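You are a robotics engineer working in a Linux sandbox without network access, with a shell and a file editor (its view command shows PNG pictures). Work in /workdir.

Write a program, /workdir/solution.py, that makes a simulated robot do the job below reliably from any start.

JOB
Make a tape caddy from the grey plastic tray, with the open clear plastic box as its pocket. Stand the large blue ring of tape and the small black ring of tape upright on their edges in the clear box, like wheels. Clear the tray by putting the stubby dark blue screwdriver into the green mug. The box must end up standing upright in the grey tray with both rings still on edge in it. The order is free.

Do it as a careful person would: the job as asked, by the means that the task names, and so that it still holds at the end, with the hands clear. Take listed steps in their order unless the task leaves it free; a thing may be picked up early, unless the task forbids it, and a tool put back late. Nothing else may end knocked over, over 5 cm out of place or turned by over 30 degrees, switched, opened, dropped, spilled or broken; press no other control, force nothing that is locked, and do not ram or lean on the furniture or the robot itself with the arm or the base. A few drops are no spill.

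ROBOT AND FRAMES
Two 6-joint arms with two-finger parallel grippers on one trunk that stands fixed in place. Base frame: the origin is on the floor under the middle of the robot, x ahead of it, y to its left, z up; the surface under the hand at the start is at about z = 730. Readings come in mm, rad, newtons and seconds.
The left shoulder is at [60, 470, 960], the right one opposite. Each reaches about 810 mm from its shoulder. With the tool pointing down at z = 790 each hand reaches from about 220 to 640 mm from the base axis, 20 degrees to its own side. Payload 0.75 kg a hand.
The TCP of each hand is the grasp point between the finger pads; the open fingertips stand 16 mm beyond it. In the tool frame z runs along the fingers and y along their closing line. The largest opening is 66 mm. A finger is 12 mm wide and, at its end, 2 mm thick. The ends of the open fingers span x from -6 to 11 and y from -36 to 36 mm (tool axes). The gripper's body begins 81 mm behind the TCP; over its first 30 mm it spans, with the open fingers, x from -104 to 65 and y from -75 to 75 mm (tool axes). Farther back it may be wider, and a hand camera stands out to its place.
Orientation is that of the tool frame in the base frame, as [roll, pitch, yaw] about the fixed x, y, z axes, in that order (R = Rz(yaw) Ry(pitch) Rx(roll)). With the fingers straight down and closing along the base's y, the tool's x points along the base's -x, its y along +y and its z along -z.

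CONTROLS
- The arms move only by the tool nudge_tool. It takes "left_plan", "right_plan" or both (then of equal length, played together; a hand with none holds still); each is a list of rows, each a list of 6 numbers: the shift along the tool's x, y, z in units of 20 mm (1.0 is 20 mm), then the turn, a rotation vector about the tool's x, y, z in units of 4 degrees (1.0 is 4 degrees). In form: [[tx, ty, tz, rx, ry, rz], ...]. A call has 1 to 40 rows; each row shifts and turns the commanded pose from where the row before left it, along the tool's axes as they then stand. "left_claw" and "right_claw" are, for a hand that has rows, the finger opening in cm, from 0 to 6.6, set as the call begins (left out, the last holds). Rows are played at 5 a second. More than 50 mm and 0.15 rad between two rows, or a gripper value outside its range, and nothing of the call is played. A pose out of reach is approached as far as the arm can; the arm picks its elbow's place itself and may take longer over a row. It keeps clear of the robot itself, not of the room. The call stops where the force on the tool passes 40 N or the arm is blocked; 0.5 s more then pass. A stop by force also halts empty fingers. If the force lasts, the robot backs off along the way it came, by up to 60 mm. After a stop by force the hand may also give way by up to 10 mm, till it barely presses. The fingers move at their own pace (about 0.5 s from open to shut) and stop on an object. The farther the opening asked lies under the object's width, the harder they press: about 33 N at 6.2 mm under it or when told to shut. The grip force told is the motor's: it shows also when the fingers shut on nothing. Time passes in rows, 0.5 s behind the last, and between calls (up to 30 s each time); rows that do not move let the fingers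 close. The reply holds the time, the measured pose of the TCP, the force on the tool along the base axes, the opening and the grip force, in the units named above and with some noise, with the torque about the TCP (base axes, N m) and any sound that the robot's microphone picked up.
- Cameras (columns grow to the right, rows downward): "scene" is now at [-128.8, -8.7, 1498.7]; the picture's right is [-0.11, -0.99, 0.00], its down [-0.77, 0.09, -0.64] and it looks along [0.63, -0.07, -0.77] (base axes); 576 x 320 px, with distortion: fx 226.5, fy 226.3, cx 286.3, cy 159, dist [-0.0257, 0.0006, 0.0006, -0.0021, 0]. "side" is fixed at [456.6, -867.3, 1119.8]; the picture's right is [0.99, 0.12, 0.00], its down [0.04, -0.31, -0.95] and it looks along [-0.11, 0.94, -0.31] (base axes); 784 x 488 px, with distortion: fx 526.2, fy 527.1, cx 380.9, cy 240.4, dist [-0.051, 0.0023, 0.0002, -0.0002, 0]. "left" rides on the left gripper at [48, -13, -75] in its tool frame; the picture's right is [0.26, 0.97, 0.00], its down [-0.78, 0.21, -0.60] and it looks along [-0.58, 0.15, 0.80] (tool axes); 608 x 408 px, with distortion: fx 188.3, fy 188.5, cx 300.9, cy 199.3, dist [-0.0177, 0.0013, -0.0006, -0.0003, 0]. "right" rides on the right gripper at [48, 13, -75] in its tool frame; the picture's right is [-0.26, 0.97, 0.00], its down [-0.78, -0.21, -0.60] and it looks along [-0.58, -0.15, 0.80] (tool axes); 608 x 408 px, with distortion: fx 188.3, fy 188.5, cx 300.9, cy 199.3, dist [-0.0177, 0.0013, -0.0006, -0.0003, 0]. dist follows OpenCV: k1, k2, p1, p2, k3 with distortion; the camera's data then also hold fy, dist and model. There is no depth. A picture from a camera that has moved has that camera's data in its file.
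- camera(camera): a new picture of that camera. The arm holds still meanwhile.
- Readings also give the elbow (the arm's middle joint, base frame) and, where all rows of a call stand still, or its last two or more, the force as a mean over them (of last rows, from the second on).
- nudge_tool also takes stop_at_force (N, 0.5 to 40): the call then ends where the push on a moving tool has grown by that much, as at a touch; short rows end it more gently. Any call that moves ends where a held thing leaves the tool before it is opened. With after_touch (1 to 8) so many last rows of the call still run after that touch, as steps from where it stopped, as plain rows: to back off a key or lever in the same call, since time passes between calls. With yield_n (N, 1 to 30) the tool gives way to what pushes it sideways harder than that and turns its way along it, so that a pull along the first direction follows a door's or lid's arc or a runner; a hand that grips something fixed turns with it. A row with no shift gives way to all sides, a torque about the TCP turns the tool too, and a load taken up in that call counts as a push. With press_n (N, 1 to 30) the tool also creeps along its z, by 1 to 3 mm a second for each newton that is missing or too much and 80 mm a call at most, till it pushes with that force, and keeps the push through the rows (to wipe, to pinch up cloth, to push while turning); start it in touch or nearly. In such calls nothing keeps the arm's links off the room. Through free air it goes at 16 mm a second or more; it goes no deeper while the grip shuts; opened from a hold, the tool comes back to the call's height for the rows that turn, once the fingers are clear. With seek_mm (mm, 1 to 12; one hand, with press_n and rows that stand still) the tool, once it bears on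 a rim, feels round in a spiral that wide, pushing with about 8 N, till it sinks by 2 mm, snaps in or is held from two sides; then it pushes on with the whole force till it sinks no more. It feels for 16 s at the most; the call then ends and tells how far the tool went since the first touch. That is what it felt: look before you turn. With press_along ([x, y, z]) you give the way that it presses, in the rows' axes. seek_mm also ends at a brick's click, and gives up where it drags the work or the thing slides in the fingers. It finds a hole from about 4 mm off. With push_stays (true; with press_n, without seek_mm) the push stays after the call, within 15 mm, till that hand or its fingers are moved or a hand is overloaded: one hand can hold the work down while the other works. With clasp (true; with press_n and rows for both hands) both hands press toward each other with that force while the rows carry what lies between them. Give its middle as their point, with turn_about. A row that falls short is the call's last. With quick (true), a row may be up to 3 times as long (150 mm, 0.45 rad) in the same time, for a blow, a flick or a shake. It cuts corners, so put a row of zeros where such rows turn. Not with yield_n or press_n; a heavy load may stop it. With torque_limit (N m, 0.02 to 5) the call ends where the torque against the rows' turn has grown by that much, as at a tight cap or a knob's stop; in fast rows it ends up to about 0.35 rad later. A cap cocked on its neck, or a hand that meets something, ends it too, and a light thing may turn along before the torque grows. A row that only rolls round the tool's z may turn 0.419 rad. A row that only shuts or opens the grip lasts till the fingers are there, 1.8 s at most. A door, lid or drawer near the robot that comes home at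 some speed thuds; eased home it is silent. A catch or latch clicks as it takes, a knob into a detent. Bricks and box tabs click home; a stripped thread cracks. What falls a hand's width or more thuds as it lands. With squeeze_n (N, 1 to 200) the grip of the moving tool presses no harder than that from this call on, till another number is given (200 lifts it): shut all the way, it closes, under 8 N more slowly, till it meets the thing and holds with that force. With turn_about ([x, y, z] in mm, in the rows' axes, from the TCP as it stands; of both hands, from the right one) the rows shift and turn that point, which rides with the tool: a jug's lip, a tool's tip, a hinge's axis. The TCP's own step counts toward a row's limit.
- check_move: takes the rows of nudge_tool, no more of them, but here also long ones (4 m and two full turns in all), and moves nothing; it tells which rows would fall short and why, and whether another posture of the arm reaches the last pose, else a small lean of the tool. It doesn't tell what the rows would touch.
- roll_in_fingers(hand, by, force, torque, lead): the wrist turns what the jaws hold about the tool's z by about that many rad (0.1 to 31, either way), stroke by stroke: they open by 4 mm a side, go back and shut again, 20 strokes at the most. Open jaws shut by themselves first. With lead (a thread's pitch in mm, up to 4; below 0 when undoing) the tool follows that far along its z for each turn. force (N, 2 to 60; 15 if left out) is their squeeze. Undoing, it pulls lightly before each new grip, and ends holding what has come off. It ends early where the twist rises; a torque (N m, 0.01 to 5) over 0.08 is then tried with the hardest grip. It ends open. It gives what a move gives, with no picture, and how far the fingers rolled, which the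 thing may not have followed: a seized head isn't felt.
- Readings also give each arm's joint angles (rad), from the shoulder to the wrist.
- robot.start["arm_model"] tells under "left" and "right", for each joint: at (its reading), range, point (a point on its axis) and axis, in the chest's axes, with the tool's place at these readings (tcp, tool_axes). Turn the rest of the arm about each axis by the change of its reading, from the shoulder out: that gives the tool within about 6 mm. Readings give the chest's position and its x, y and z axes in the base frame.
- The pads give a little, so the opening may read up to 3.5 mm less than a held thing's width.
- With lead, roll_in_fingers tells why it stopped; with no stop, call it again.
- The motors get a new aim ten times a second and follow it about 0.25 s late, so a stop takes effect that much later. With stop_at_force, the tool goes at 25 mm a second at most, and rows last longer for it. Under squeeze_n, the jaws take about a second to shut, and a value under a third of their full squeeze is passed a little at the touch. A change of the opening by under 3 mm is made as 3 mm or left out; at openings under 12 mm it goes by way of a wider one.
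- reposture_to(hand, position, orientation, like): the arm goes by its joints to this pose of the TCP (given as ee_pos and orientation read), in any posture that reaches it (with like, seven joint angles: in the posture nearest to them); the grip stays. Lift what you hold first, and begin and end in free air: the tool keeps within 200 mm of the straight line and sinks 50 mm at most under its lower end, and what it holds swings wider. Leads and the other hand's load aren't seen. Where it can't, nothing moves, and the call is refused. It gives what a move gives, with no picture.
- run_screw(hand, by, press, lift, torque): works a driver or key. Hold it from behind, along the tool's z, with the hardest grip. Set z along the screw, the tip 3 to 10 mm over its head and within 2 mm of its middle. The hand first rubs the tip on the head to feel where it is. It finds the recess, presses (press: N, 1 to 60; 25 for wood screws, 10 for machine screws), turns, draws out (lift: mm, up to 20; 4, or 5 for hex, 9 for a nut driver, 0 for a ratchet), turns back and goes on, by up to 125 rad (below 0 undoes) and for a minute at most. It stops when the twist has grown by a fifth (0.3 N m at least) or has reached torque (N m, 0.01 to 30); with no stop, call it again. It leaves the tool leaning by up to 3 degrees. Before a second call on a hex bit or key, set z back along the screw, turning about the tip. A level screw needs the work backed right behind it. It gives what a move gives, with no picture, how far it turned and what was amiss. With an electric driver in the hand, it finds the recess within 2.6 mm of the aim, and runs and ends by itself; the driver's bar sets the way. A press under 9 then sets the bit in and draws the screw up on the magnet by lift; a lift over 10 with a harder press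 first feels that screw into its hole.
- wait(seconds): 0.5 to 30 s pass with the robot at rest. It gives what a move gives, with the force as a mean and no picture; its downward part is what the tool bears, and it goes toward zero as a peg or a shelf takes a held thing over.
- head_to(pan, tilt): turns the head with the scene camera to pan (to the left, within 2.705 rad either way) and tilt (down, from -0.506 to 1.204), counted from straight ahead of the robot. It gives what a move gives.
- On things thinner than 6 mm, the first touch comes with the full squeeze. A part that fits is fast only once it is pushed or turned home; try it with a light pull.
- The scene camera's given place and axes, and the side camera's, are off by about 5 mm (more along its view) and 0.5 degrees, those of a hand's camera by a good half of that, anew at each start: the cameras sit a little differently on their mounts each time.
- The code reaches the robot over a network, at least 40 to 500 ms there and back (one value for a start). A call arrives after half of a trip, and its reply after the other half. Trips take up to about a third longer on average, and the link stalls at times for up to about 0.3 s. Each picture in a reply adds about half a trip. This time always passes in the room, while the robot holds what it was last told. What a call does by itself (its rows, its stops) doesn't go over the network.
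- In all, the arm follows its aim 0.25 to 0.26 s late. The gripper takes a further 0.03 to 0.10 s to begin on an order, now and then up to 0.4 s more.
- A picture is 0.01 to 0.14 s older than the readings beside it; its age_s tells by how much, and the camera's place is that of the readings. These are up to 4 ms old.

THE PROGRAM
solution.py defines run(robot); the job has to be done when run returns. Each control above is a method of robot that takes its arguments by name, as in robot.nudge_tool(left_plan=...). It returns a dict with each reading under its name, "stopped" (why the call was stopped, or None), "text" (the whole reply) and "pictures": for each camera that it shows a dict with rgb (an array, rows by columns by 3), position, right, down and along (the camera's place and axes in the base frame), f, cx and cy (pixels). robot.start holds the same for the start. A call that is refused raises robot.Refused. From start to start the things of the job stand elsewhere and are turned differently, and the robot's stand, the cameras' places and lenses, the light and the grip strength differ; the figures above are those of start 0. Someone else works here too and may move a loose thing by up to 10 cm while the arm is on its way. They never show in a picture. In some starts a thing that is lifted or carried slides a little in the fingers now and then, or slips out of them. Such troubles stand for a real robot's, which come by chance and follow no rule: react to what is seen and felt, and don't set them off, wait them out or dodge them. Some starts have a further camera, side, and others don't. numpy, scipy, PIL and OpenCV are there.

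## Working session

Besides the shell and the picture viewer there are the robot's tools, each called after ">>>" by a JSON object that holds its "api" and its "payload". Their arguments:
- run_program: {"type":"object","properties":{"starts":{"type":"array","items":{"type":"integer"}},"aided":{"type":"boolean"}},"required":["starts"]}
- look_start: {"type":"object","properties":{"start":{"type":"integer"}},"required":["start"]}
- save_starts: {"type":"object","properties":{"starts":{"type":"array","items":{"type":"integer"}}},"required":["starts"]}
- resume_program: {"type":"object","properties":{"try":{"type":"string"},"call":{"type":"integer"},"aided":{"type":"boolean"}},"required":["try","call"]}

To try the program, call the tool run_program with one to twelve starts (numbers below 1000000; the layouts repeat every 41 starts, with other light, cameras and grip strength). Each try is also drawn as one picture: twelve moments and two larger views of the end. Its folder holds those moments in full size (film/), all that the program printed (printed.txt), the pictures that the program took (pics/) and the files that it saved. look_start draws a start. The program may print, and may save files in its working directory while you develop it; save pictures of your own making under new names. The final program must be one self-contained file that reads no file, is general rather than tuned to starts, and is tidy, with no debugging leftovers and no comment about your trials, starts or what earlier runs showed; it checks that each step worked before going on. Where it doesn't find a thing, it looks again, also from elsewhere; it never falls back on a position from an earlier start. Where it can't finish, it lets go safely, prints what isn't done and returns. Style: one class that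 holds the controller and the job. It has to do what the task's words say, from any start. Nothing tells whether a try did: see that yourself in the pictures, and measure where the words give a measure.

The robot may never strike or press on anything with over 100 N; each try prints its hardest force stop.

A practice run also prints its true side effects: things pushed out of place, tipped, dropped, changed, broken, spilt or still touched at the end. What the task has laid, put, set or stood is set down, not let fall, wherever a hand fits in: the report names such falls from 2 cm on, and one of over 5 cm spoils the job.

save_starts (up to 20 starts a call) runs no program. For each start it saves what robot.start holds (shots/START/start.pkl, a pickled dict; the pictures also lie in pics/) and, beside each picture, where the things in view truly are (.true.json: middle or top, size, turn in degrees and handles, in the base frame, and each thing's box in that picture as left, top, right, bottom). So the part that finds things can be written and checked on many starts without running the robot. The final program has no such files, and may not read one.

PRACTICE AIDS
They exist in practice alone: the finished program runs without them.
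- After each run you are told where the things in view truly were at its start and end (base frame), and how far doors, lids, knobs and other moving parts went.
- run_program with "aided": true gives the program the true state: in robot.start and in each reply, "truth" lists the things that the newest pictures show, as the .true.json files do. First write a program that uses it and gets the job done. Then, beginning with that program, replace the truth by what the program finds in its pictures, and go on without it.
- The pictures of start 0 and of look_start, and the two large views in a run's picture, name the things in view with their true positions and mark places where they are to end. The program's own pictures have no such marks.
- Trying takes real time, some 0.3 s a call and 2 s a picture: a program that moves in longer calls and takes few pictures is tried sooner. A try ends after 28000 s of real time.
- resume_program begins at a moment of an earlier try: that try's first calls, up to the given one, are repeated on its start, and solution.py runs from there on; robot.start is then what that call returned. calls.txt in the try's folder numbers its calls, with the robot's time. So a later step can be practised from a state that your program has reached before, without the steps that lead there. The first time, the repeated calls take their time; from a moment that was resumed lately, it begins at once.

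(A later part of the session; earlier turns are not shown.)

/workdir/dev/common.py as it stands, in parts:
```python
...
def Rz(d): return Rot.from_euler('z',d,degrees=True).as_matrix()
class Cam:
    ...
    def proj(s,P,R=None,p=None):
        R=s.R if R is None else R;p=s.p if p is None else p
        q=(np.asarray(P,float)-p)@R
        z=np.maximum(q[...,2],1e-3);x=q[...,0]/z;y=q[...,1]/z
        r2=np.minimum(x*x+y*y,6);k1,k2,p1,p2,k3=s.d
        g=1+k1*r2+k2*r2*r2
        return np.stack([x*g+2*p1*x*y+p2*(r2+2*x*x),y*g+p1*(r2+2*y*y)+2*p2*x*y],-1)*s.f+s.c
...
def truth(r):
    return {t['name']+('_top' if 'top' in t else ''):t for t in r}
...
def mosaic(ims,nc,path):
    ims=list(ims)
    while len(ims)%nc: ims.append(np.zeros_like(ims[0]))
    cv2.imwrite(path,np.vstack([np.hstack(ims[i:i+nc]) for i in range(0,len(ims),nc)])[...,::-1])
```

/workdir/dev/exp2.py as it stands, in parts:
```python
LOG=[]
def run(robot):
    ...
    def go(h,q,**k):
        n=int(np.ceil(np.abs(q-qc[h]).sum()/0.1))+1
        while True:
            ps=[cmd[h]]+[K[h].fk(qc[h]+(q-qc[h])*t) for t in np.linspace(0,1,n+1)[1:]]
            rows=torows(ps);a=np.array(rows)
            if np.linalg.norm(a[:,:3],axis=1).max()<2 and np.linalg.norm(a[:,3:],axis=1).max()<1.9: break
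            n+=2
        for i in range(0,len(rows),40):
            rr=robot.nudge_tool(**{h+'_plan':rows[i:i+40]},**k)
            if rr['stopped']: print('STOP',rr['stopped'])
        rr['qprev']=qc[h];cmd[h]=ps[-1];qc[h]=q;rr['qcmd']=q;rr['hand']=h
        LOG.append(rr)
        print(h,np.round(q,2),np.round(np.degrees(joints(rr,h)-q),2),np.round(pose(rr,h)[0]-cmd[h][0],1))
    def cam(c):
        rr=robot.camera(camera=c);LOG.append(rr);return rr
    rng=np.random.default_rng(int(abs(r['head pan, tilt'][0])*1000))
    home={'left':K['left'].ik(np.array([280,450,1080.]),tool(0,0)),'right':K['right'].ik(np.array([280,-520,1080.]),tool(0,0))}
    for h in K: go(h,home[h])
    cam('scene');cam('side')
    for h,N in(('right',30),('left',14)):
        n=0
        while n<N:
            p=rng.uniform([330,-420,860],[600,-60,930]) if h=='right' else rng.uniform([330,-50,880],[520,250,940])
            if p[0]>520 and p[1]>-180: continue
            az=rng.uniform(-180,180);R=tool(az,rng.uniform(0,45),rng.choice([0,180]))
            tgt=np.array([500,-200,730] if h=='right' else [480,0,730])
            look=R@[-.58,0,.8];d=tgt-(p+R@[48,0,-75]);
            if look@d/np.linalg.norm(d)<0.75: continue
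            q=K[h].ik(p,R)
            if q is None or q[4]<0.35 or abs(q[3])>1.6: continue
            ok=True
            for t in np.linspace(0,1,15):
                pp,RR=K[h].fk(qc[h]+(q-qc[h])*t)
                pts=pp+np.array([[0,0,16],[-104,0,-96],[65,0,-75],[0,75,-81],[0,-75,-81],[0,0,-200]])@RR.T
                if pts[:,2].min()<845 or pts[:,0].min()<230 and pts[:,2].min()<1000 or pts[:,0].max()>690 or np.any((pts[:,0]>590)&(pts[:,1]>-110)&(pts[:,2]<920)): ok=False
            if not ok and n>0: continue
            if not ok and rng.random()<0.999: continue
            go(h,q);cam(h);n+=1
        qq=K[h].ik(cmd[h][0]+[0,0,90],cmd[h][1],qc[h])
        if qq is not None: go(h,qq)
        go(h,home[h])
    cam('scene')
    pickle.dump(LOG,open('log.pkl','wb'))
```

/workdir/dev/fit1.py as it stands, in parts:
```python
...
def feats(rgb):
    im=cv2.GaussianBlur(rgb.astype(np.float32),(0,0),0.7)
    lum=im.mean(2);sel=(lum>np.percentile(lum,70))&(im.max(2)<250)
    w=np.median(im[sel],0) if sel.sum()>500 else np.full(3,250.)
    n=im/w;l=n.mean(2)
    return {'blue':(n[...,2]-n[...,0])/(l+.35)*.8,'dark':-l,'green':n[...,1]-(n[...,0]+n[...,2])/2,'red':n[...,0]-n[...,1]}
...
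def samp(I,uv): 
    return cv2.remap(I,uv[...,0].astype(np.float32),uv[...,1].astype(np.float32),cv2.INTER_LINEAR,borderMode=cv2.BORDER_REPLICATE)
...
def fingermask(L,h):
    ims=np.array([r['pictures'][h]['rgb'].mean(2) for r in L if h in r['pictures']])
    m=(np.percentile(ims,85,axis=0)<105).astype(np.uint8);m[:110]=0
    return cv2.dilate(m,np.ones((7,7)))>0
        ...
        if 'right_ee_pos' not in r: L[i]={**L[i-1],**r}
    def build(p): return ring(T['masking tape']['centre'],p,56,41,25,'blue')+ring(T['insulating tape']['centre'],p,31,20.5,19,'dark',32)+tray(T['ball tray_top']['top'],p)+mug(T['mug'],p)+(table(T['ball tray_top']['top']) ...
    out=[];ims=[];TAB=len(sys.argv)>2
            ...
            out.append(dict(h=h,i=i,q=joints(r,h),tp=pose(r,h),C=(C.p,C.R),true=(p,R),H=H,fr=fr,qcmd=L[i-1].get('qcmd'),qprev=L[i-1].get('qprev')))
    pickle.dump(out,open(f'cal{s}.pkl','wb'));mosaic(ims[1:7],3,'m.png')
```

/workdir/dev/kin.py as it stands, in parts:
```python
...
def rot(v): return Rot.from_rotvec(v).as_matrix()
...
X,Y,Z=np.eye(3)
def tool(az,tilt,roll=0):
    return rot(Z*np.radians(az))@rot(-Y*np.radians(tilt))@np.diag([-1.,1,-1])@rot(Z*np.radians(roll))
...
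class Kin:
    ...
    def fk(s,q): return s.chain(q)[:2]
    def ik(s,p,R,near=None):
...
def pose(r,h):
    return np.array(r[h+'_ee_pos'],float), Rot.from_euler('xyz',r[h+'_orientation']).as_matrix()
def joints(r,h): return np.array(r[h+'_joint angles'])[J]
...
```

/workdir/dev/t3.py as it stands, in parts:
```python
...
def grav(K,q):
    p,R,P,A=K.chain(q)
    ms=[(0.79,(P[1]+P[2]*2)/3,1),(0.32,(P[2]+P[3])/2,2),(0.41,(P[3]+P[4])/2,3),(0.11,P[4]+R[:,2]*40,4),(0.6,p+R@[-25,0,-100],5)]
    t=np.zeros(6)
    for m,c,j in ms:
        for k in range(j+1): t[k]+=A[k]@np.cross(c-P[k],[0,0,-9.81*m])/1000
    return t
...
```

```bash
cd /workdir; python3 - <<'E'
s=open('dev/exp2.py').read()
s=s[:s.index("    rng=np.random")].replace("        print(h,np.round(q,2)","        if 0: print(h,np.round(q,2)")
s+='''    home={'left':K['left'].ik(np.array([280,450,1080.]),tool(0,0)),'right':K['right'].ik(np.array([280,-520,1080.]),tool(0,0))}
    for h in K: go(h,home[h])
    cam('scene')
    h='right'
    go(h,K[h].ik(np.array([470,-540,900.]),tool(-20,-25,0)) if 0 else K[h].ik(np.array([480,-560,900.]),tool(90,0)))
    cam('side');cam('right')
    go(h,K[h].ik(np.array([480,-560,900.]),tool(0,0)));cam('side')
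    go(h,K[h].ik(np.array([450,-130,900.]),tool(70,30,180)))
    go(h,K[h].ik(np.array([450,-130,815.]),tool(70,30,180)))
    for w in (6.6,4,2,0):
        LOG.append(robot.nudge_tool(right_plan=[[0]*6]*3,right_claw=w));cam('right')
    go(h,K[h].ik(np.array([450,-130,900.]),tool(70,30,180)))
    # small moves, for the friction model
    for p0,R in (([450,-200,880.],tool(30,0)),([620,-220,880.],tool(0,35))):
        go(h,K[h].ik(np.array(p0),R))
        for d in ([0,0,-20],[0,0,-30],[0,0,-35],[0,0,-38],[0,0,-35],[0,0,-30],[0,0,-20],[0,0,-10],[0,0,0],[0,0,10],[0,3,10],[0,6,10],[0,10,10],[0,7,10],[0,4,10],[0,0,10],[-5,0,10],[-10,0,10],[-5,0,10],[0,0,10]):
            go(h,K[h].ik(np.array(p0)+d,R,qc[h]))
    pickle.dump(LOG,open('log.pkl','wb'))
'''
open('dev/exp3.py','w').write(s)
E
cat dev/kin.py dev/exp3.py > solution.py
```

```text
(no output)
```

>>> {"api": "run_program", "payload": {"starts": [7], "aided": true}}

```text
start 7: the program ran to its end; ended at 99 s after 62 calls; force stops 0; side effects: none; picture: runs/005_start7/film.png
truly, at the start (base frame, mm): masking tape middle [338.0, 87.0, 742.0], turned -145.0 degrees; spares box top [356.0, -195.0, 734.0], turned -12.0 degrees; insulating tape middle [579.0, -401.0, 739.0], turned 44.0 degrees; stubby screwdriver middle [610.0, -150.0, 750.0], turned 180.0 degrees; mug middle [499.0, 303.0, 777.0], turned 158.0 degrees; spares box middle [356.0, -195.0, 760.0], turned -12.0 degrees; ball tray top [610.0, -150.0, 734.0], turned -90.0 degrees; sponge middle [545.0, 130.0, 746.0]; ball tube cap middle [660.0, 70.0, 868.0], turned 180.0 degrees; lid middle [350.0, -450.0, 748.0], turned 180.0 degrees
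truly, at the end (base frame, mm): masking tape middle [338.0, 87.0, 742.0], turned -145.0 degrees; spares box top [356.0, -195.0, 734.0], turned -12.0 degrees; insulating tape middle [579.0, -401.0, 739.0], turned 44.0 degrees; stubby screwdriver middle [610.0, -150.0, 750.0], turned 180.0 degrees; mug middle [499.0, 303.0, 777.0], turned 158.0 degrees; spares box middle [356.0, -195.0, 760.0], turned -12.0 degrees; ball tray top [610.0, -150.0, 734.0], turned -90.0 degrees; ball tray middle [610.0, -150.0, 746.0], turned -90.0 degrees; usb stick middle [586.0, -325.0, 734.0], turned -110.0 degrees; ball tube cap middle [660.0, 70.0, 868.0], turned 180.0 degrees; ball tube middle [660.0, 70.0, 797.0], turned 180.0 degrees; wooden riser middle [817.0, 12.0, 809.0], turned 180.0 degrees; plastic tub middle [817.0, 12.0, 956.0], turned 180.0 degrees; gamepad plug middle [673.0, -561.0, 742.0], turned 13.0 degrees; lid middle [350.0, -450.0, 748.0], turned 180.0 degrees; sponge middle [545.0, 130.0, 746.0]
truly, parts that move: space bar slides from 0 (shut) to 1 (open) mm: -0 at the start, -0 to -0 on the way, -0 at the end
```

```bash
cd /workdir/dev; cat > t6.py <<'E'
from common import *
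from kin import *
np.set_printoptions(linewidth=200,suppress=True,precision=2)
L=pickle.load(open('../runs/005_start7/log.pkl','rb'))
R=[r['pictures']['right']['rgb'] for r in L[1:] if 'right' in r['pictures']][1:]
S=[r['pictures']['side']['rgb'] for r in L[1:] if 'side' in r['pictures']]
g=lambda im:(255*(im/255.)**.6).astype(np.uint8)
mosaic([g(i) for i in R]+[cv2.resize(g(i),(608,408)) for i in S],3,'m.png')
for r in [r for r in L if 'qcmd' in r][-42:]:
    K=Kin(L[0],'right');pc=K.fk(r['qcmd'])[0]
    print(np.round(pc),np.round(pose(r,'right')[0]-pc,1),np.degrees(r['qcmd']-r['qprev']).round(1),np.degrees(r['qcmd']-joints(r,'right')),r['right_force'])
E
python3 t6.py
```

```text
[ 450. -200.  880.] [-2.5  0.9  2.1] [   0.     6.6  -12.6  -27.    28.  -122.4] [-0.07  0.67 -0.7  -0.4   0.28 -0.32] [-10.4, -7.3, 1.0]
[ 450. -200.  860.] [1.8 3.2 6.6] [ 0.   1.6  1.4  0.  -3.  -0. ] [-0.07  0.42  0.68 -0.17 -0.33 -0.14] [4.4, 3.7, 5.4]
[ 450. -200.  850.] [0.6 2.4 6.5] [ 0.   0.9  0.6  0.  -1.5 -0. ] [-0.07  0.59  0.26 -0.17 -0.26 -0.14] [3.8, 3.2, 6.4]
[ 450. -200.  845.] [1.1 2.8 6.1] [ 0.   0.4  0.3  0.  -0.7 -0. ] [-0.07  0.52  0.37 -0.17 -0.18 -0.14] [2.8, 3.1, 5.6]
[ 450. -200.  842.] [1.3 3.2 6.3] [ 0.   0.3  0.2  0.  -0.4 -0. ] [-0.07  0.51  0.42 -0.17 -0.22 -0.14] [3.7, 2.4, 6.1]
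[ 450. -200.  845.] [1.  2.9 3. ] [ 0.  -0.3 -0.2 -0.   0.4  0. ] [-0.07  0.24  0.26 -0.17  0.16 -0.14] [-3.3, -2.5, 1.7]
[ 450. -200.  850.] [-1.4  1.4 -2.4] [ 0.  -0.4 -0.3 -0.   0.7  0. ] [-0.07 -0.32 -0.03 -0.17  0.09 -0.14] [-4.9, -4.0, -1.9]
[ 450. -200.  860.] [ -3.6  -0.1 -10.5] [ 0.  -0.9 -0.6 -0.   1.5  0. ] [-0.07 -1.18 -0.24 -0.17  0.13 -0.03] [-6.6, -4.6, -6.6]
[ 450. -200.  870.] [ -5.7  -1.5 -17.8] [ 0.  -0.8 -0.7 -0.   1.5  0. ] [-0.18 -1.77 -0.75 -0.17  0.42 -0.03] [-0.9, -1.8, -8.7]
[ 450. -200.  880.] [ -4.9  -1.  -17.1] [ 0.  -0.8 -0.8 -0.   1.5  0. ] [-0.18 -1.74 -0.59 -0.17  0.28 -0.14] [-2.0, -2.0, -8.6]
[ 450. -200.  890.] [ -5.2  -1.1 -17. ] [ 0.  -0.7 -0.8 -0.   1.5  0. ] [-0.18 -1.66 -0.72 -0.17  0.28 -0.14] [-2.5, -1.8, -8.5]
[ 450. -197.  890.] [ -3.7  -2.3 -14.2] [ 0.3  0.3 -0.5  0.   0.2  0.3] [ 0.12 -1.34 -0.63 -0.17  0.22  0.27] [-3.4, -3.9, -8.4]
[ 450. -194.  890.] [ -2.7  -2.7 -11. ] [ 0.3  0.3 -0.5  0.   0.2  0.3] [ 0.18 -1.02 -0.6  -0.17  0.27  0.33] [-5.2, -5.4, -6.5]
[ 450. -190.  890.] [-2.5 -2.  -7.7] [ 0.4  0.4 -0.7  0.   0.3  0.4] [ 0.11 -0.59 -0.59 -0.17  0.29  0.15] [-8.6, -7.0, -4.8]
[ 450. -193.  890.] [-2.4  1.2 -7.4] [-0.3 -0.3  0.6 -0.  -0.2 -0.3] [-0.18 -0.8  -0.04 -0.17  0.06 -0.14] [2.9, 2.1, -1.6]
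[ 450. -196.  890.] [-1.7  3.1 -7.2] [-0.3 -0.3  0.5 -0.  -0.2 -0.3] [-0.3  -1.12  0.51 -0.17 -0.17 -0.27] [12.5, 10.5, 0.6]
[ 450. -200.  890.] [ -2.3   2.9 -10.6] [-0.4 -0.4  0.7 -0.  -0.3 -0.4] [-0.3  -1.54  0.49 -0.17 -0.18 -0.14] [16.1, 12.5, -1.9]
[ 445. -200.  890.] [ -0.9  -0.1 -12.3] [ 0.3 -0.8  1.3  0.  -0.5  0.3] [ 0.05 -1.73  0.27 -0.17 -0.12  0.2 ] [17.6, 11.6, -1.2]
[ 440. -200.  890.] [ -0.6  -0.3 -11.6] [ 0.4 -0.7  1.2  0.  -0.5  0.4] [ 0.12 -1.67  0.31 -0.17 -0.22  0.27] [17.0, 11.0, -0.4]
[ 445. -200.  890.] [ -5.1  -0.1 -10.9] [-0.4  0.7 -1.2 -0.   0.5 -0.4] [-0.24 -0.92 -0.71 -0.17  0.28 -0.2 ] [-6.4, -5.1, -6.1]
[ 450. -200.  890.] [-4.   1.3 -4.4] [-0.3  0.8 -1.3 -0.   0.5 -0.3] [-0.3  -0.17 -0.6  -0.17  0.28 -0.14] [-12.3, -6.8, -4.9]
[ 620. -220.  880.] [-4.3  1.9 -0.2] [ -5.4  10.4  -8.8 -26.3 -29.9  40.9] [-0.3   0.39 -0.45 -0.79 -0.39  0.61] [-17.5, -9.3, 1.6]
[ 620. -220.  860.] [-0.3  3.7  5.7] [ 0.   1.7  1.  -1.6 -2.4  2. ] [-0.19  0.36  0.46 -0.65 -0.29  0.38] [3.2, 2.8, 5.1]
[ 620. -220.  850.] [0.4 3.9 6.8] [ 0.   0.9  0.4 -0.8 -1.2  1.1] [-0.19  0.41  0.47 -0.69 -0.36  0.46] [4.9, 2.7, 5.8]
[ 620. -220.  845.] [0.4 4.1 5.9] [ 0.   0.5  0.2 -0.4 -0.6  0.5] [-0.19  0.36  0.59 -0.73 -0.35  0.48] [3.6, 2.3, 5.6]
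[ 620. -220.  842.] [0.5 4.  5.8] [ 0.   0.3  0.1 -0.3 -0.3  0.3] [-0.19  0.25  0.58 -0.83 -0.34  0.64] [2.7, 3.1, 5.0]
[ 620. -220.  845.] [0.4 3.8 2.3] [ 0.  -0.3 -0.1  0.3  0.3 -0.3] [-0.19 -0.04  0.48 -0.56 -0.01  0.31] [-1.9, -0.5, 2.6]
[ 620. -220.  850.] [-0.8  3.1 -3.8] [ 0.  -0.5 -0.2  0.4  0.6 -0.5] [-0.19 -0.51  0.3  -0.41  0.15  0.17] [3.1, 1.3, 0.5]
[ 620. -220.  860.] [ -4.2   1.4 -16.3] [ 0.  -0.9 -0.4  0.8  1.2 -1.1] [-0.19 -1.41 -0.11 -0.48  0.11 -0.02] [-1.0, -0.5, -5.4]
[ 620. -220.  870.] [ -5.9   0.1 -25.4] [ 0.  -0.9 -0.5  0.8  1.2 -1. ] [-0.19 -2.16 -0.3  -0.36  0.1   0.05] [-0.7, -1.2, -8.4]
[ 620. -220.  880.] [ -5.4   0.7 -26.6] [ 0.  -0.8 -0.6  0.8  1.2 -1. ] [-0.19 -2.41 -0.17 -0.5   0.12  0.09] [-2.0, -1.3, -8.6]
[ 620. -220.  890.] [ -5.4   0.2 -25.6] [ 0.  -0.8 -0.6  0.7  1.3 -1. ] [-0.19 -2.16 -0.39 -0.34  0.07  0.05] [-3.3, -1.4, -9.7]
[ 620. -217.  890.] [ -3.9  -1.2 -21.8] [ 0.3  0.3 -0.5 -0.1  0.3  0.2] [-0.01 -1.87 -0.3  -0.4   0.12  0.27] [-4.5, -3.5, -7.0]
[ 620. -214.  890.] [ -3.1  -1.5 -18.5] [ 0.3  0.3 -0.5 -0.1  0.3  0.2] [ 0.11 -1.57 -0.27 -0.46  0.06  0.48] [-6.7, -5.7, -6.0]
[ 620. -210.  890.] [ -3.8  -0.6 -15.1] [ 0.4  0.4 -0.7 -0.1  0.5  0.3] [-0.02 -1.11 -0.38 -0.53  0.12  0.35] [-7.7, -6.2, -4.3]
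[ 620. -213.  890.] [ -3.8   2.4 -14.8] [-0.3 -0.3  0.6  0.1 -0.3 -0.2] [-0.31 -1.41  0.18 -0.48 -0.23  0.15] [10.1, 5.5, -2.4]
[ 620. -216.  890.] [ -2.8   3.5 -15.4] [-0.3 -0.3  0.5  0.1 -0.3 -0.2] [-0.32 -1.71  0.5  -0.42 -0.28 -0.  ] [17.3, 11.3, -1.7]
[ 620. -220.  890.] [ -2.3   2.9 -18. ] [-0.4 -0.4  0.7  0.1 -0.4 -0.3] [-0.3  -2.11  0.76 -0.46 -0.45  0.11] [18.3, 12.3, -1.9]
[ 615. -220.  890.] [ -1.9   0.3 -19.7] [ 0.3 -0.9  1.6 -0.5 -0.5  0.8] [-0.03 -2.16  0.59 -0.7  -0.33  0.54] [21.4, 11.5, -3.0]
[ 610. -220.  890.] [ -1.6  -0.3 -19.3] [ 0.3 -0.8  1.5 -0.5 -0.5  0.8] [ 0.08 -2.08  0.62 -0.72 -0.43  0.52] [21.0, 11.7, -3.0]
[ 615. -220.  890.] [ -6.    0.6 -18.3] [-0.3  0.8 -1.5  0.5  0.5 -0.8] [-0.2  -1.24 -0.73 -0.3   0.07 -0.03] [-6.7, -2.8, -6.0]
[ 620. -220.  890.] [-5.3  2.  -9.6] [-0.3  0.9 -1.6  0.5  0.5 -0.8] [-0.36 -0.5  -0.79 -0.23  0.18 -0.06] [-12.8, -7.1, -3.1]
```

View /workdir/dev/m.png

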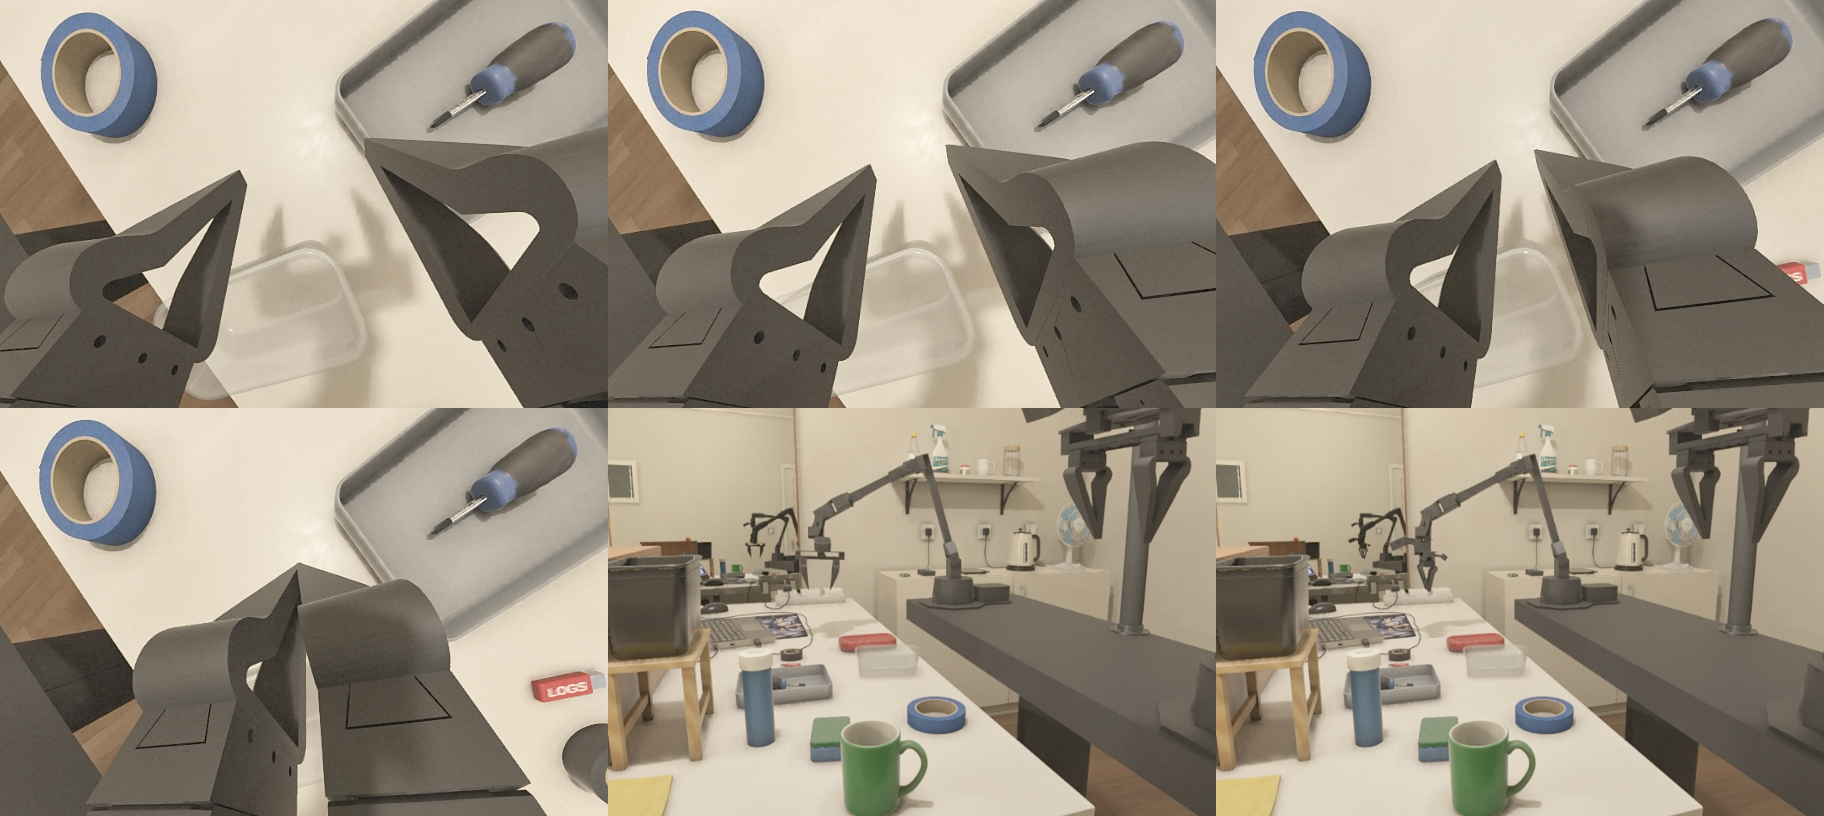

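```bash
cd /workdir/dev; cat > t7.py <<'E'
from fit1 import *
from scipy.optimize import least_squares
np.set_printoptions(linewidth=200,suppress=True,precision=2)
L=pickle.load(open('../runs/005_start7/log.pkl','rb'))
def toolcam(r,p,h):
    C=Cam(p);tp,tR=pose(r,h);C.p=tR.T@(C.p-tp);C.R=tR.T@C.R;return C
views=[]
for i,r in enumerate(L):
    if i and 'right' in r['pictures'] and L[i-1].get('qcmd') is None: views.append((toolcam(L[i-1],r['pictures']['right'],'right'),L[i-1]['right_width'],0))
print([v[1] for v in views],views[0][0].p,views[0][0].R)
C=views[0][0]
def tri(obs):
    f=lambda X:np.concatenate([C.proj([X[0],s*(w/2+X[1]),X[2]])-uv for s,w,uv in obs]);r=least_squares(f,[0,0,0.]);return r.x,np.abs(r.fun).max()
w=[v[1] for v in views]
print('A',tri([(-1,w[0],(240,171)),(1,w[0],(367,139)),(-1,w[1],(262,165)),(1,w[1],(339,145)),(-1,w[2],(280,160)),(1,w[2],(320,150))]))
print('B',tri([(-1,w[0],(246,184)),(1,w[0],(366,153)),(-1,w[1],(268,179)),(1,w[1],(339,158))]))
print('C',tri([(-1,w[0],(216,348)),(1,w[0],(459,330)),(-1,w[1],(246,346)),(1,w[1],(416,333)),(-1,w[2],(275,345))]))
print('D',tri([(-1,w[0],(113,238)),(1,w[0],(518,147)),(-1,w[1],(138,230)),(1,w[1],(465,157))]))
print('bulge outer',tri([(-1,w[0],(6,290)),(-1,w[1],(49,282)),(-1,w[2],(87,277)),(1,w[2],(540,228)),(1,w[3],(450,245)),(-1,w[3],(134,262))]))
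print('base outer',tri([(1,w[3],(529,376)),(-1,w[3],(88,395))]))
print('hole',tri([(-1,w[0],(99,341)),(1,w[0],(568,291)),(-1,w[1],(151,338)),(1,w[1],(468,304))]))
G=np.array([[6,0,16],[-6,0,16],[-20,3,-50],[25,18,-35.]])
G=np.array([tri([(-1,w[0],a),(1,w[0],b)])[0] for a,b in(((240,171),(367,139)),((246,184),(366,153)),((216,348),(459,330)),((113,238),(518,147)))])
G=np.vstack([G,G[0]+[0,1,0],G[1]])
for s in range(30):
    st=pickle.load(open(f'../shots/{s}/start.pkl','rb'))
    for h in('left','right'): views.append((toolcam(st,st['pictures'][h],h),66.1,len(views)-3))
def pts(G,w):
    P=[];T=[];sg=[]
    for s in(-1,1):
        V=np.c_[G[:,0],s*(w/2+G[:,1]),G[:,2]]
        for a,b,ts in((V[0],V[1],np.linspace(.3,.7,3)),(V[5],V[2],np.linspace(.08,.8,10)),(V[3],V[4],np.linspace(.25,.93,10))):
            for t in ts: P.append(a+t*(b-a));T.append((b-a)/np.linalg.norm(b-a)*s)
    return np.array(P),np.array(T)
M=np.zeros((61,6))
for it,Lr in enumerate((14,10,6,3,3,2)):
    obs=[]
    for C,w,k in views:
        R=rot(M[k,:3])@C.R;p=C.p+M[k,3:];P,T=pts(G,w);uv=C.proj(P,R,p);t=C.proj(P+T,R,p)-uv;t/=np.linalg.norm(t,axis=1)[:,None];n=np.c_[-t[:,1],t[:,0]]
        F=feats(C.rgb)['dark'];s=np.arange(-Lr-1,Lr+1.01,.25);v=samp(F,uv[:,None]+s[None,:,None]*n[:,None]);d=(v[:,:-8]-v[:,8:])/2;s=s[4:-4]
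        j=d.argmax(1);obs.append((uv+s[j][:,None]*n,n,(d.max(1)>.11)*(w>10)))
    free=it>=3
    def f(x):
        Gx=G+x[:18].reshape(6,3)*free;m=x[18:].reshape(-1,6);r=[x[:18]/3,(m[:,:3]/.004).ravel(),(m[:,3:]/2).ravel()]
        for (C,w,k),(u,n,ok) in zip(views,obs): 
            e=np.einsum('ij,ij->i',C.proj(pts(Gx,w)[0],rot(m[k,:3])@C.R,C.p+m[k,3:])-u,n)*ok/.4;c=Lr/2;r.append(c*np.sign(e)*np.sqrt(np.log1p((e/c)**2)))
        return np.concatenate(r)
    from scipy.sparse import lil_matrix
    n0=18+61*6;Sp=lil_matrix((n0+46*len(views),n0));Sp[:18,:18]=np.eye(18)
    for k in range(61): Sp[18+3*k:21+3*k,18+6*k:24+6*k]=1;Sp[18+183+3*k:21+183+3*k,18+6*k:24+6*k]=1
    for i,(C,w,k) in enumerate(views): Sp[n0+46*i:n0+46*i+46,:18]=1;Sp[n0+46*i:n0+46*i+46,18+6*k:24+6*k]=1
    r=least_squares(f,np.r_[np.zeros(18),M.ravel()],jac_sparsity=Sp,x_scale=np.r_[np.ones(18),np.tile([.01]*3+[1]*3,61)],max_nfev=25)
    G=G+r.x[:18].reshape(6,3)*free;M=r.x[18:].reshape(-1,6);print(it,np.sqrt(np.mean(r.fun[n0:]**2))*.4)
print(G);print(np.degrees(M[:,:3]).std(0),M[:,3:].mean(0),M[:,3:].std(0),np.abs(M[:,3:]).max(0))
for s in(0,1,3,8): print(s,M[2+2*s,3:],M[1+2*s,3:])
E
python3 t7.py; cat > t8.py <<'E'
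from t3 import *
for h in('right','left'):
  for s in (0,1,3,8):
    L=pickle.load(open(f'../runs/004_start{s}/log.pkl','rb'));K=Kin(L[0],h)
    D=[(r['qcmd']-joints(r,h),r['qcmd']-r['qprev'],grav(K,r['qcmd'])) for r in L if r.get('hand')==h and not r['stopped']]
    lag,dq,t=map(np.array,zip(*D));lag=np.degrees(lag);out=[]
    for j in range(6):
        ok=(np.abs(dq[:,j])>.08)&(np.abs(lag[:,j])<5);sg=np.sign(dq[ok,j]);tt=t[ok,j]
        A=np.c_[sg,tt,sg*np.abs(tt),np.ones(ok.sum())] if j in(1,2) else np.c_[sg,np.ones(ok.sum())]
        if j in(1,2): A=A[:,1:3]
        x=np.linalg.lstsq(A,lag[ok,j],rcond=None)[0];out.append('%s~%.2f'%(x,(lag[ok,j]-A@x).std()))
    print(h[0],s,*out)
print(np.abs(t).mean(0))
E
python3 t8.py
```

```text
r 0 [0.12 0.11]~0.18 [-0.18  0.16]~0.47 [0.15 0.07]~0.93 [ 0.04 -0.42]~0.33 [ 0.12 -0.13]~0.55 [0.22 0.44]~0.32
r 1 [0.13 0.13]~0.16 [-0.13  0.15]~0.33 [0.02 0.13]~0.42 [ 0.23 -0.26]~0.23 [ 0.27 -0.04]~0.28 [0.18 0.31]~0.29
r 3 [0.1  0.19]~0.13 [-0.08  0.17]~0.24 [-0.08  0.17]~0.37 [0.16 0.14]~0.31 [ 0.26 -0.02]~0.19 [0.25 0.07]~0.22
r 8 [0.19 0.05]~0.17 [-0.14  0.15]~0.23 [0.08 0.06]~0.47 [0.11 0.23]~0.31 [ 0.15 -0.11]~0.33 [ 0.25 -0.08]~0.27
l 0 [-0.11  0.43]~0.51 [-0.04  0.16]~0.37 [-0.06  0.17]~0.38 [ 0.15 -0.46]~0.38 [ 0.3  -0.04]~0.27 [0.45 0.59]~0.65
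l 1 [-0.04  0.15]~0.61 [-0.05  0.15]~0.29 [0.01 0.11]~0.39 [ 0.08 -0.32]~0.18 [ 0.28 -0.07]~0.28 [0.27 0.39]~0.56
l 3 [-0.02  0.13]~0.37 [-0.08  0.17]~0.21 [-0.03  0.12]~0.21 [ 0.11 -0.6 ]~0.30 [ 0.2  -0.26]~0.18 [0.18 0.45]~0.46
l 8 [-0.07  0.29]~0.49 [-0.04  0.15]~0.20 [-0.04  0.12]~0.36 [ 0.01 -0.57]~0.44 [ 0.33 -0.07]~0.27 [0.23 0.45]~0.60
[0.   6.55 3.33 0.12 0.12 0.  ]Traceback (most recent call last):
  File "/workdir/dev/t7.py", line 9, in <module>
    if i and 'right' in r['pictures'] and L[i-1].get('qcmd') is None: views.append((toolcam(L[i-1],r['pictures']['right'],'right'),L[i-1]['right_width'],0))
                                                                                    ~~~~~~~^^^^^^^^^^^^^^^^^^^^^^^^^^^^^^^^^^^^^^^
  File "/workdir/dev/t7.py", line 6, in toolcam
    C=Cam(p);tp,tR=pose(r,h);C.p=tR.T@(C.p-tp);C.R=tR.T@C.R;return C
                   ~~~~^^^^^
  File "/workdir/dev/kin.py", line 43, in pose
    return np.array(r[h+'_ee_pos'],float), Rot.from_euler('xyz',r[h+'_orientation']).as_matrix()
                    ~^^^^^^^^^^^^^
KeyError: 'right_ee_pos'
```

```bash
cd /workdir/dev; sed -i "s/if i and 'right' in r\['pictures'\] and L/if i and 'right' in r['pictures'] and 'right_ee_pos' in L[i-1] and L/" t7.py; python3 t7.py
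```

```text
[65.9, 40.0, 20.0, 0.0] [ 48.51  13.12 -74.4 ] [[-0.26 -0.78 -0.58]
 [ 0.97 -0.21 -0.15]
 [ 0.   -0.6   0.8 ]]
A (array([ 5.46,  3.56, 28.22]), np.float64(5.037370819042906))
B (array([-3.01,  3.51, 27.35]), np.float64(2.741006633174777))
C (array([-36.59,  12.74, -49.82]), np.float64(6.257848082540079))
D (array([ 20.03,  26.11, -32.68]), np.float64(5.430279227835683))
bulge outer (array([ 23.63,  29.69, -54.76]), np.float64(19.589130621134245))
base outer (array([ 16.73,  29.75, -70.12]), np.float64(1.5194711364698605))
hole (array([ 10.57,  12.08, -60.33]), np.float64(6.71529168095492))
0 1.194765318178984
1 0.901600853241769
2 0.5969328308912686
3 0.21245684127942044
4 0.2589961142499191
5 0.17207160408707503
[[ 15.22   0.27  18.06]
 [  5.77  -0.14  14.86]
 [-26.14   6.61 -56.56]
 [ 19.58  22.93 -35.64]
 [  4.91  -4.19  32.92]
 [  4.12  -1.48  28.93]]
[0.09 0.09 0.14] [-0.01  0.02  0.01] [2.42 1.83 3.19] [6.99 5.28 8.2 ]
0 [-2.36  0.16  2.01] [-1.25 -1.64  0.52]
1 [-0.68 -1.88  1.37] [ 4.06  0.43 -4.14]
3 [-1.01 -0.91 -1.46] [-1.21  2.75  2.23]
8 [-2.58  0.96  3.27] [-2.07  0.14 -1.66]
```

```bash
cd /workdir/dev; cat > t9.py <<'E'
from fit1 import *
ims=[];acc={}
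for s in (1,3,8):
    L=pickle.load(open(f'../runs/004_start{s}/log.pkl','rb'));T={}
    for r in L: T.update(truth(r.get('truth',[])))
    cal=pickle.load(open(f'cal{s}.pkl','rb'));mk=fingermask(L,'right');b=T['spares box']
    print([int(np.percentile(L[c['i']]['pictures']['right']['rgb'].mean(2),85)) for c in cal if c['h']=='right'])
    for nm,c0,yaw,z,sc in(('rim',b['centre'],b['yaw'],791,.5),('floor',b['centre'],b['yaw'],732,.5),('tray',T['ball tray_top']['top'],0,762,.625),('sd',T['ball tray_top']['top'],0,750,.25)):
        gx,gy=np.meshgrid((np.arange(400)-199.5)*sc,(np.arange(280)-139.5)*sc);P=np.stack([gx,gy,0*gx],-1)@Rz(yaw).T+[c0[0],c0[1],z]
        st=[]
        for c in cal:
            if c['h']!='right' or np.sqrt(np.diag(np.linalg.inv(c['H']+np.eye(6)*1e-6)))[3:].max()>2.5: continue
            C=Cam(L[c['i']]['pictures']['right']);p,R=c['true'];uv=C.proj(P,R,p)
            if np.linalg.norm(p-[c0[0],c0[1],z])>(300 if nm!='sd' else 330): continue
            im=samp(C.rgb.astype(np.float32),uv);bad=(samp(mk.astype(np.float32),uv)>0)|(uv[...,0]<0)|(uv[...,0]>607)|(uv[...,1]<0)|(uv[...,1]>407)
            if nm in('rim','floor'):
                l=np.log(im.mean(2)+5);im=np.repeat((128+(l-cv2.GaussianBlur(l,(0,0),14))*2500)[...,None],3,2)
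            im[bad]=np.nan;st.append(im)
        im=np.clip(np.nan_to_num(np.nanmedian(st,0)),0,255).astype(np.uint8)
        for k in range(-200,200,10):
            x=int(200+k/sc);y=int(140+k/sc);ln=12 if k%50==0 else 5
            cv2.line(im,(x,140-ln),(x,140+ln),(255,0,0)) if nm!='sd' else cv2.line(im,(x,0),(x,ln*2),(255,0,0))
            cv2.line(im,(200-ln,y),(200+ln,y),(255,0,0))
        ims.append(im)
mosaic(ims,4,'m.png')
E
python3 -W ignore t9.py
```

```text
[198, 219, 203, 207, 213, 211, 185, 213, 202, 179, 202, 204, 202, 212, 211, 204, 191, 211, 199, 207, 222, 211, 213, 207, 216, 204, 214, 212, 195, 203, 199]
[173, 191, 185, 181, 176, 173, 190, 168, 181, 194, 166, 168, 187, 167, 177, 183, 186, 178, 173, 160, 187, 189, 191, 172, 182, 164, 168, 184, 191, 176, 172]
[166, 169, 186, 181, 167, 161, 178, 190, 163, 169, 177, 174, 173, 186, 179, 182, 181, 165, 186, 175, 177, 169, 194, 198, 180, 174, 179, 179, 187, 171, 188]
```

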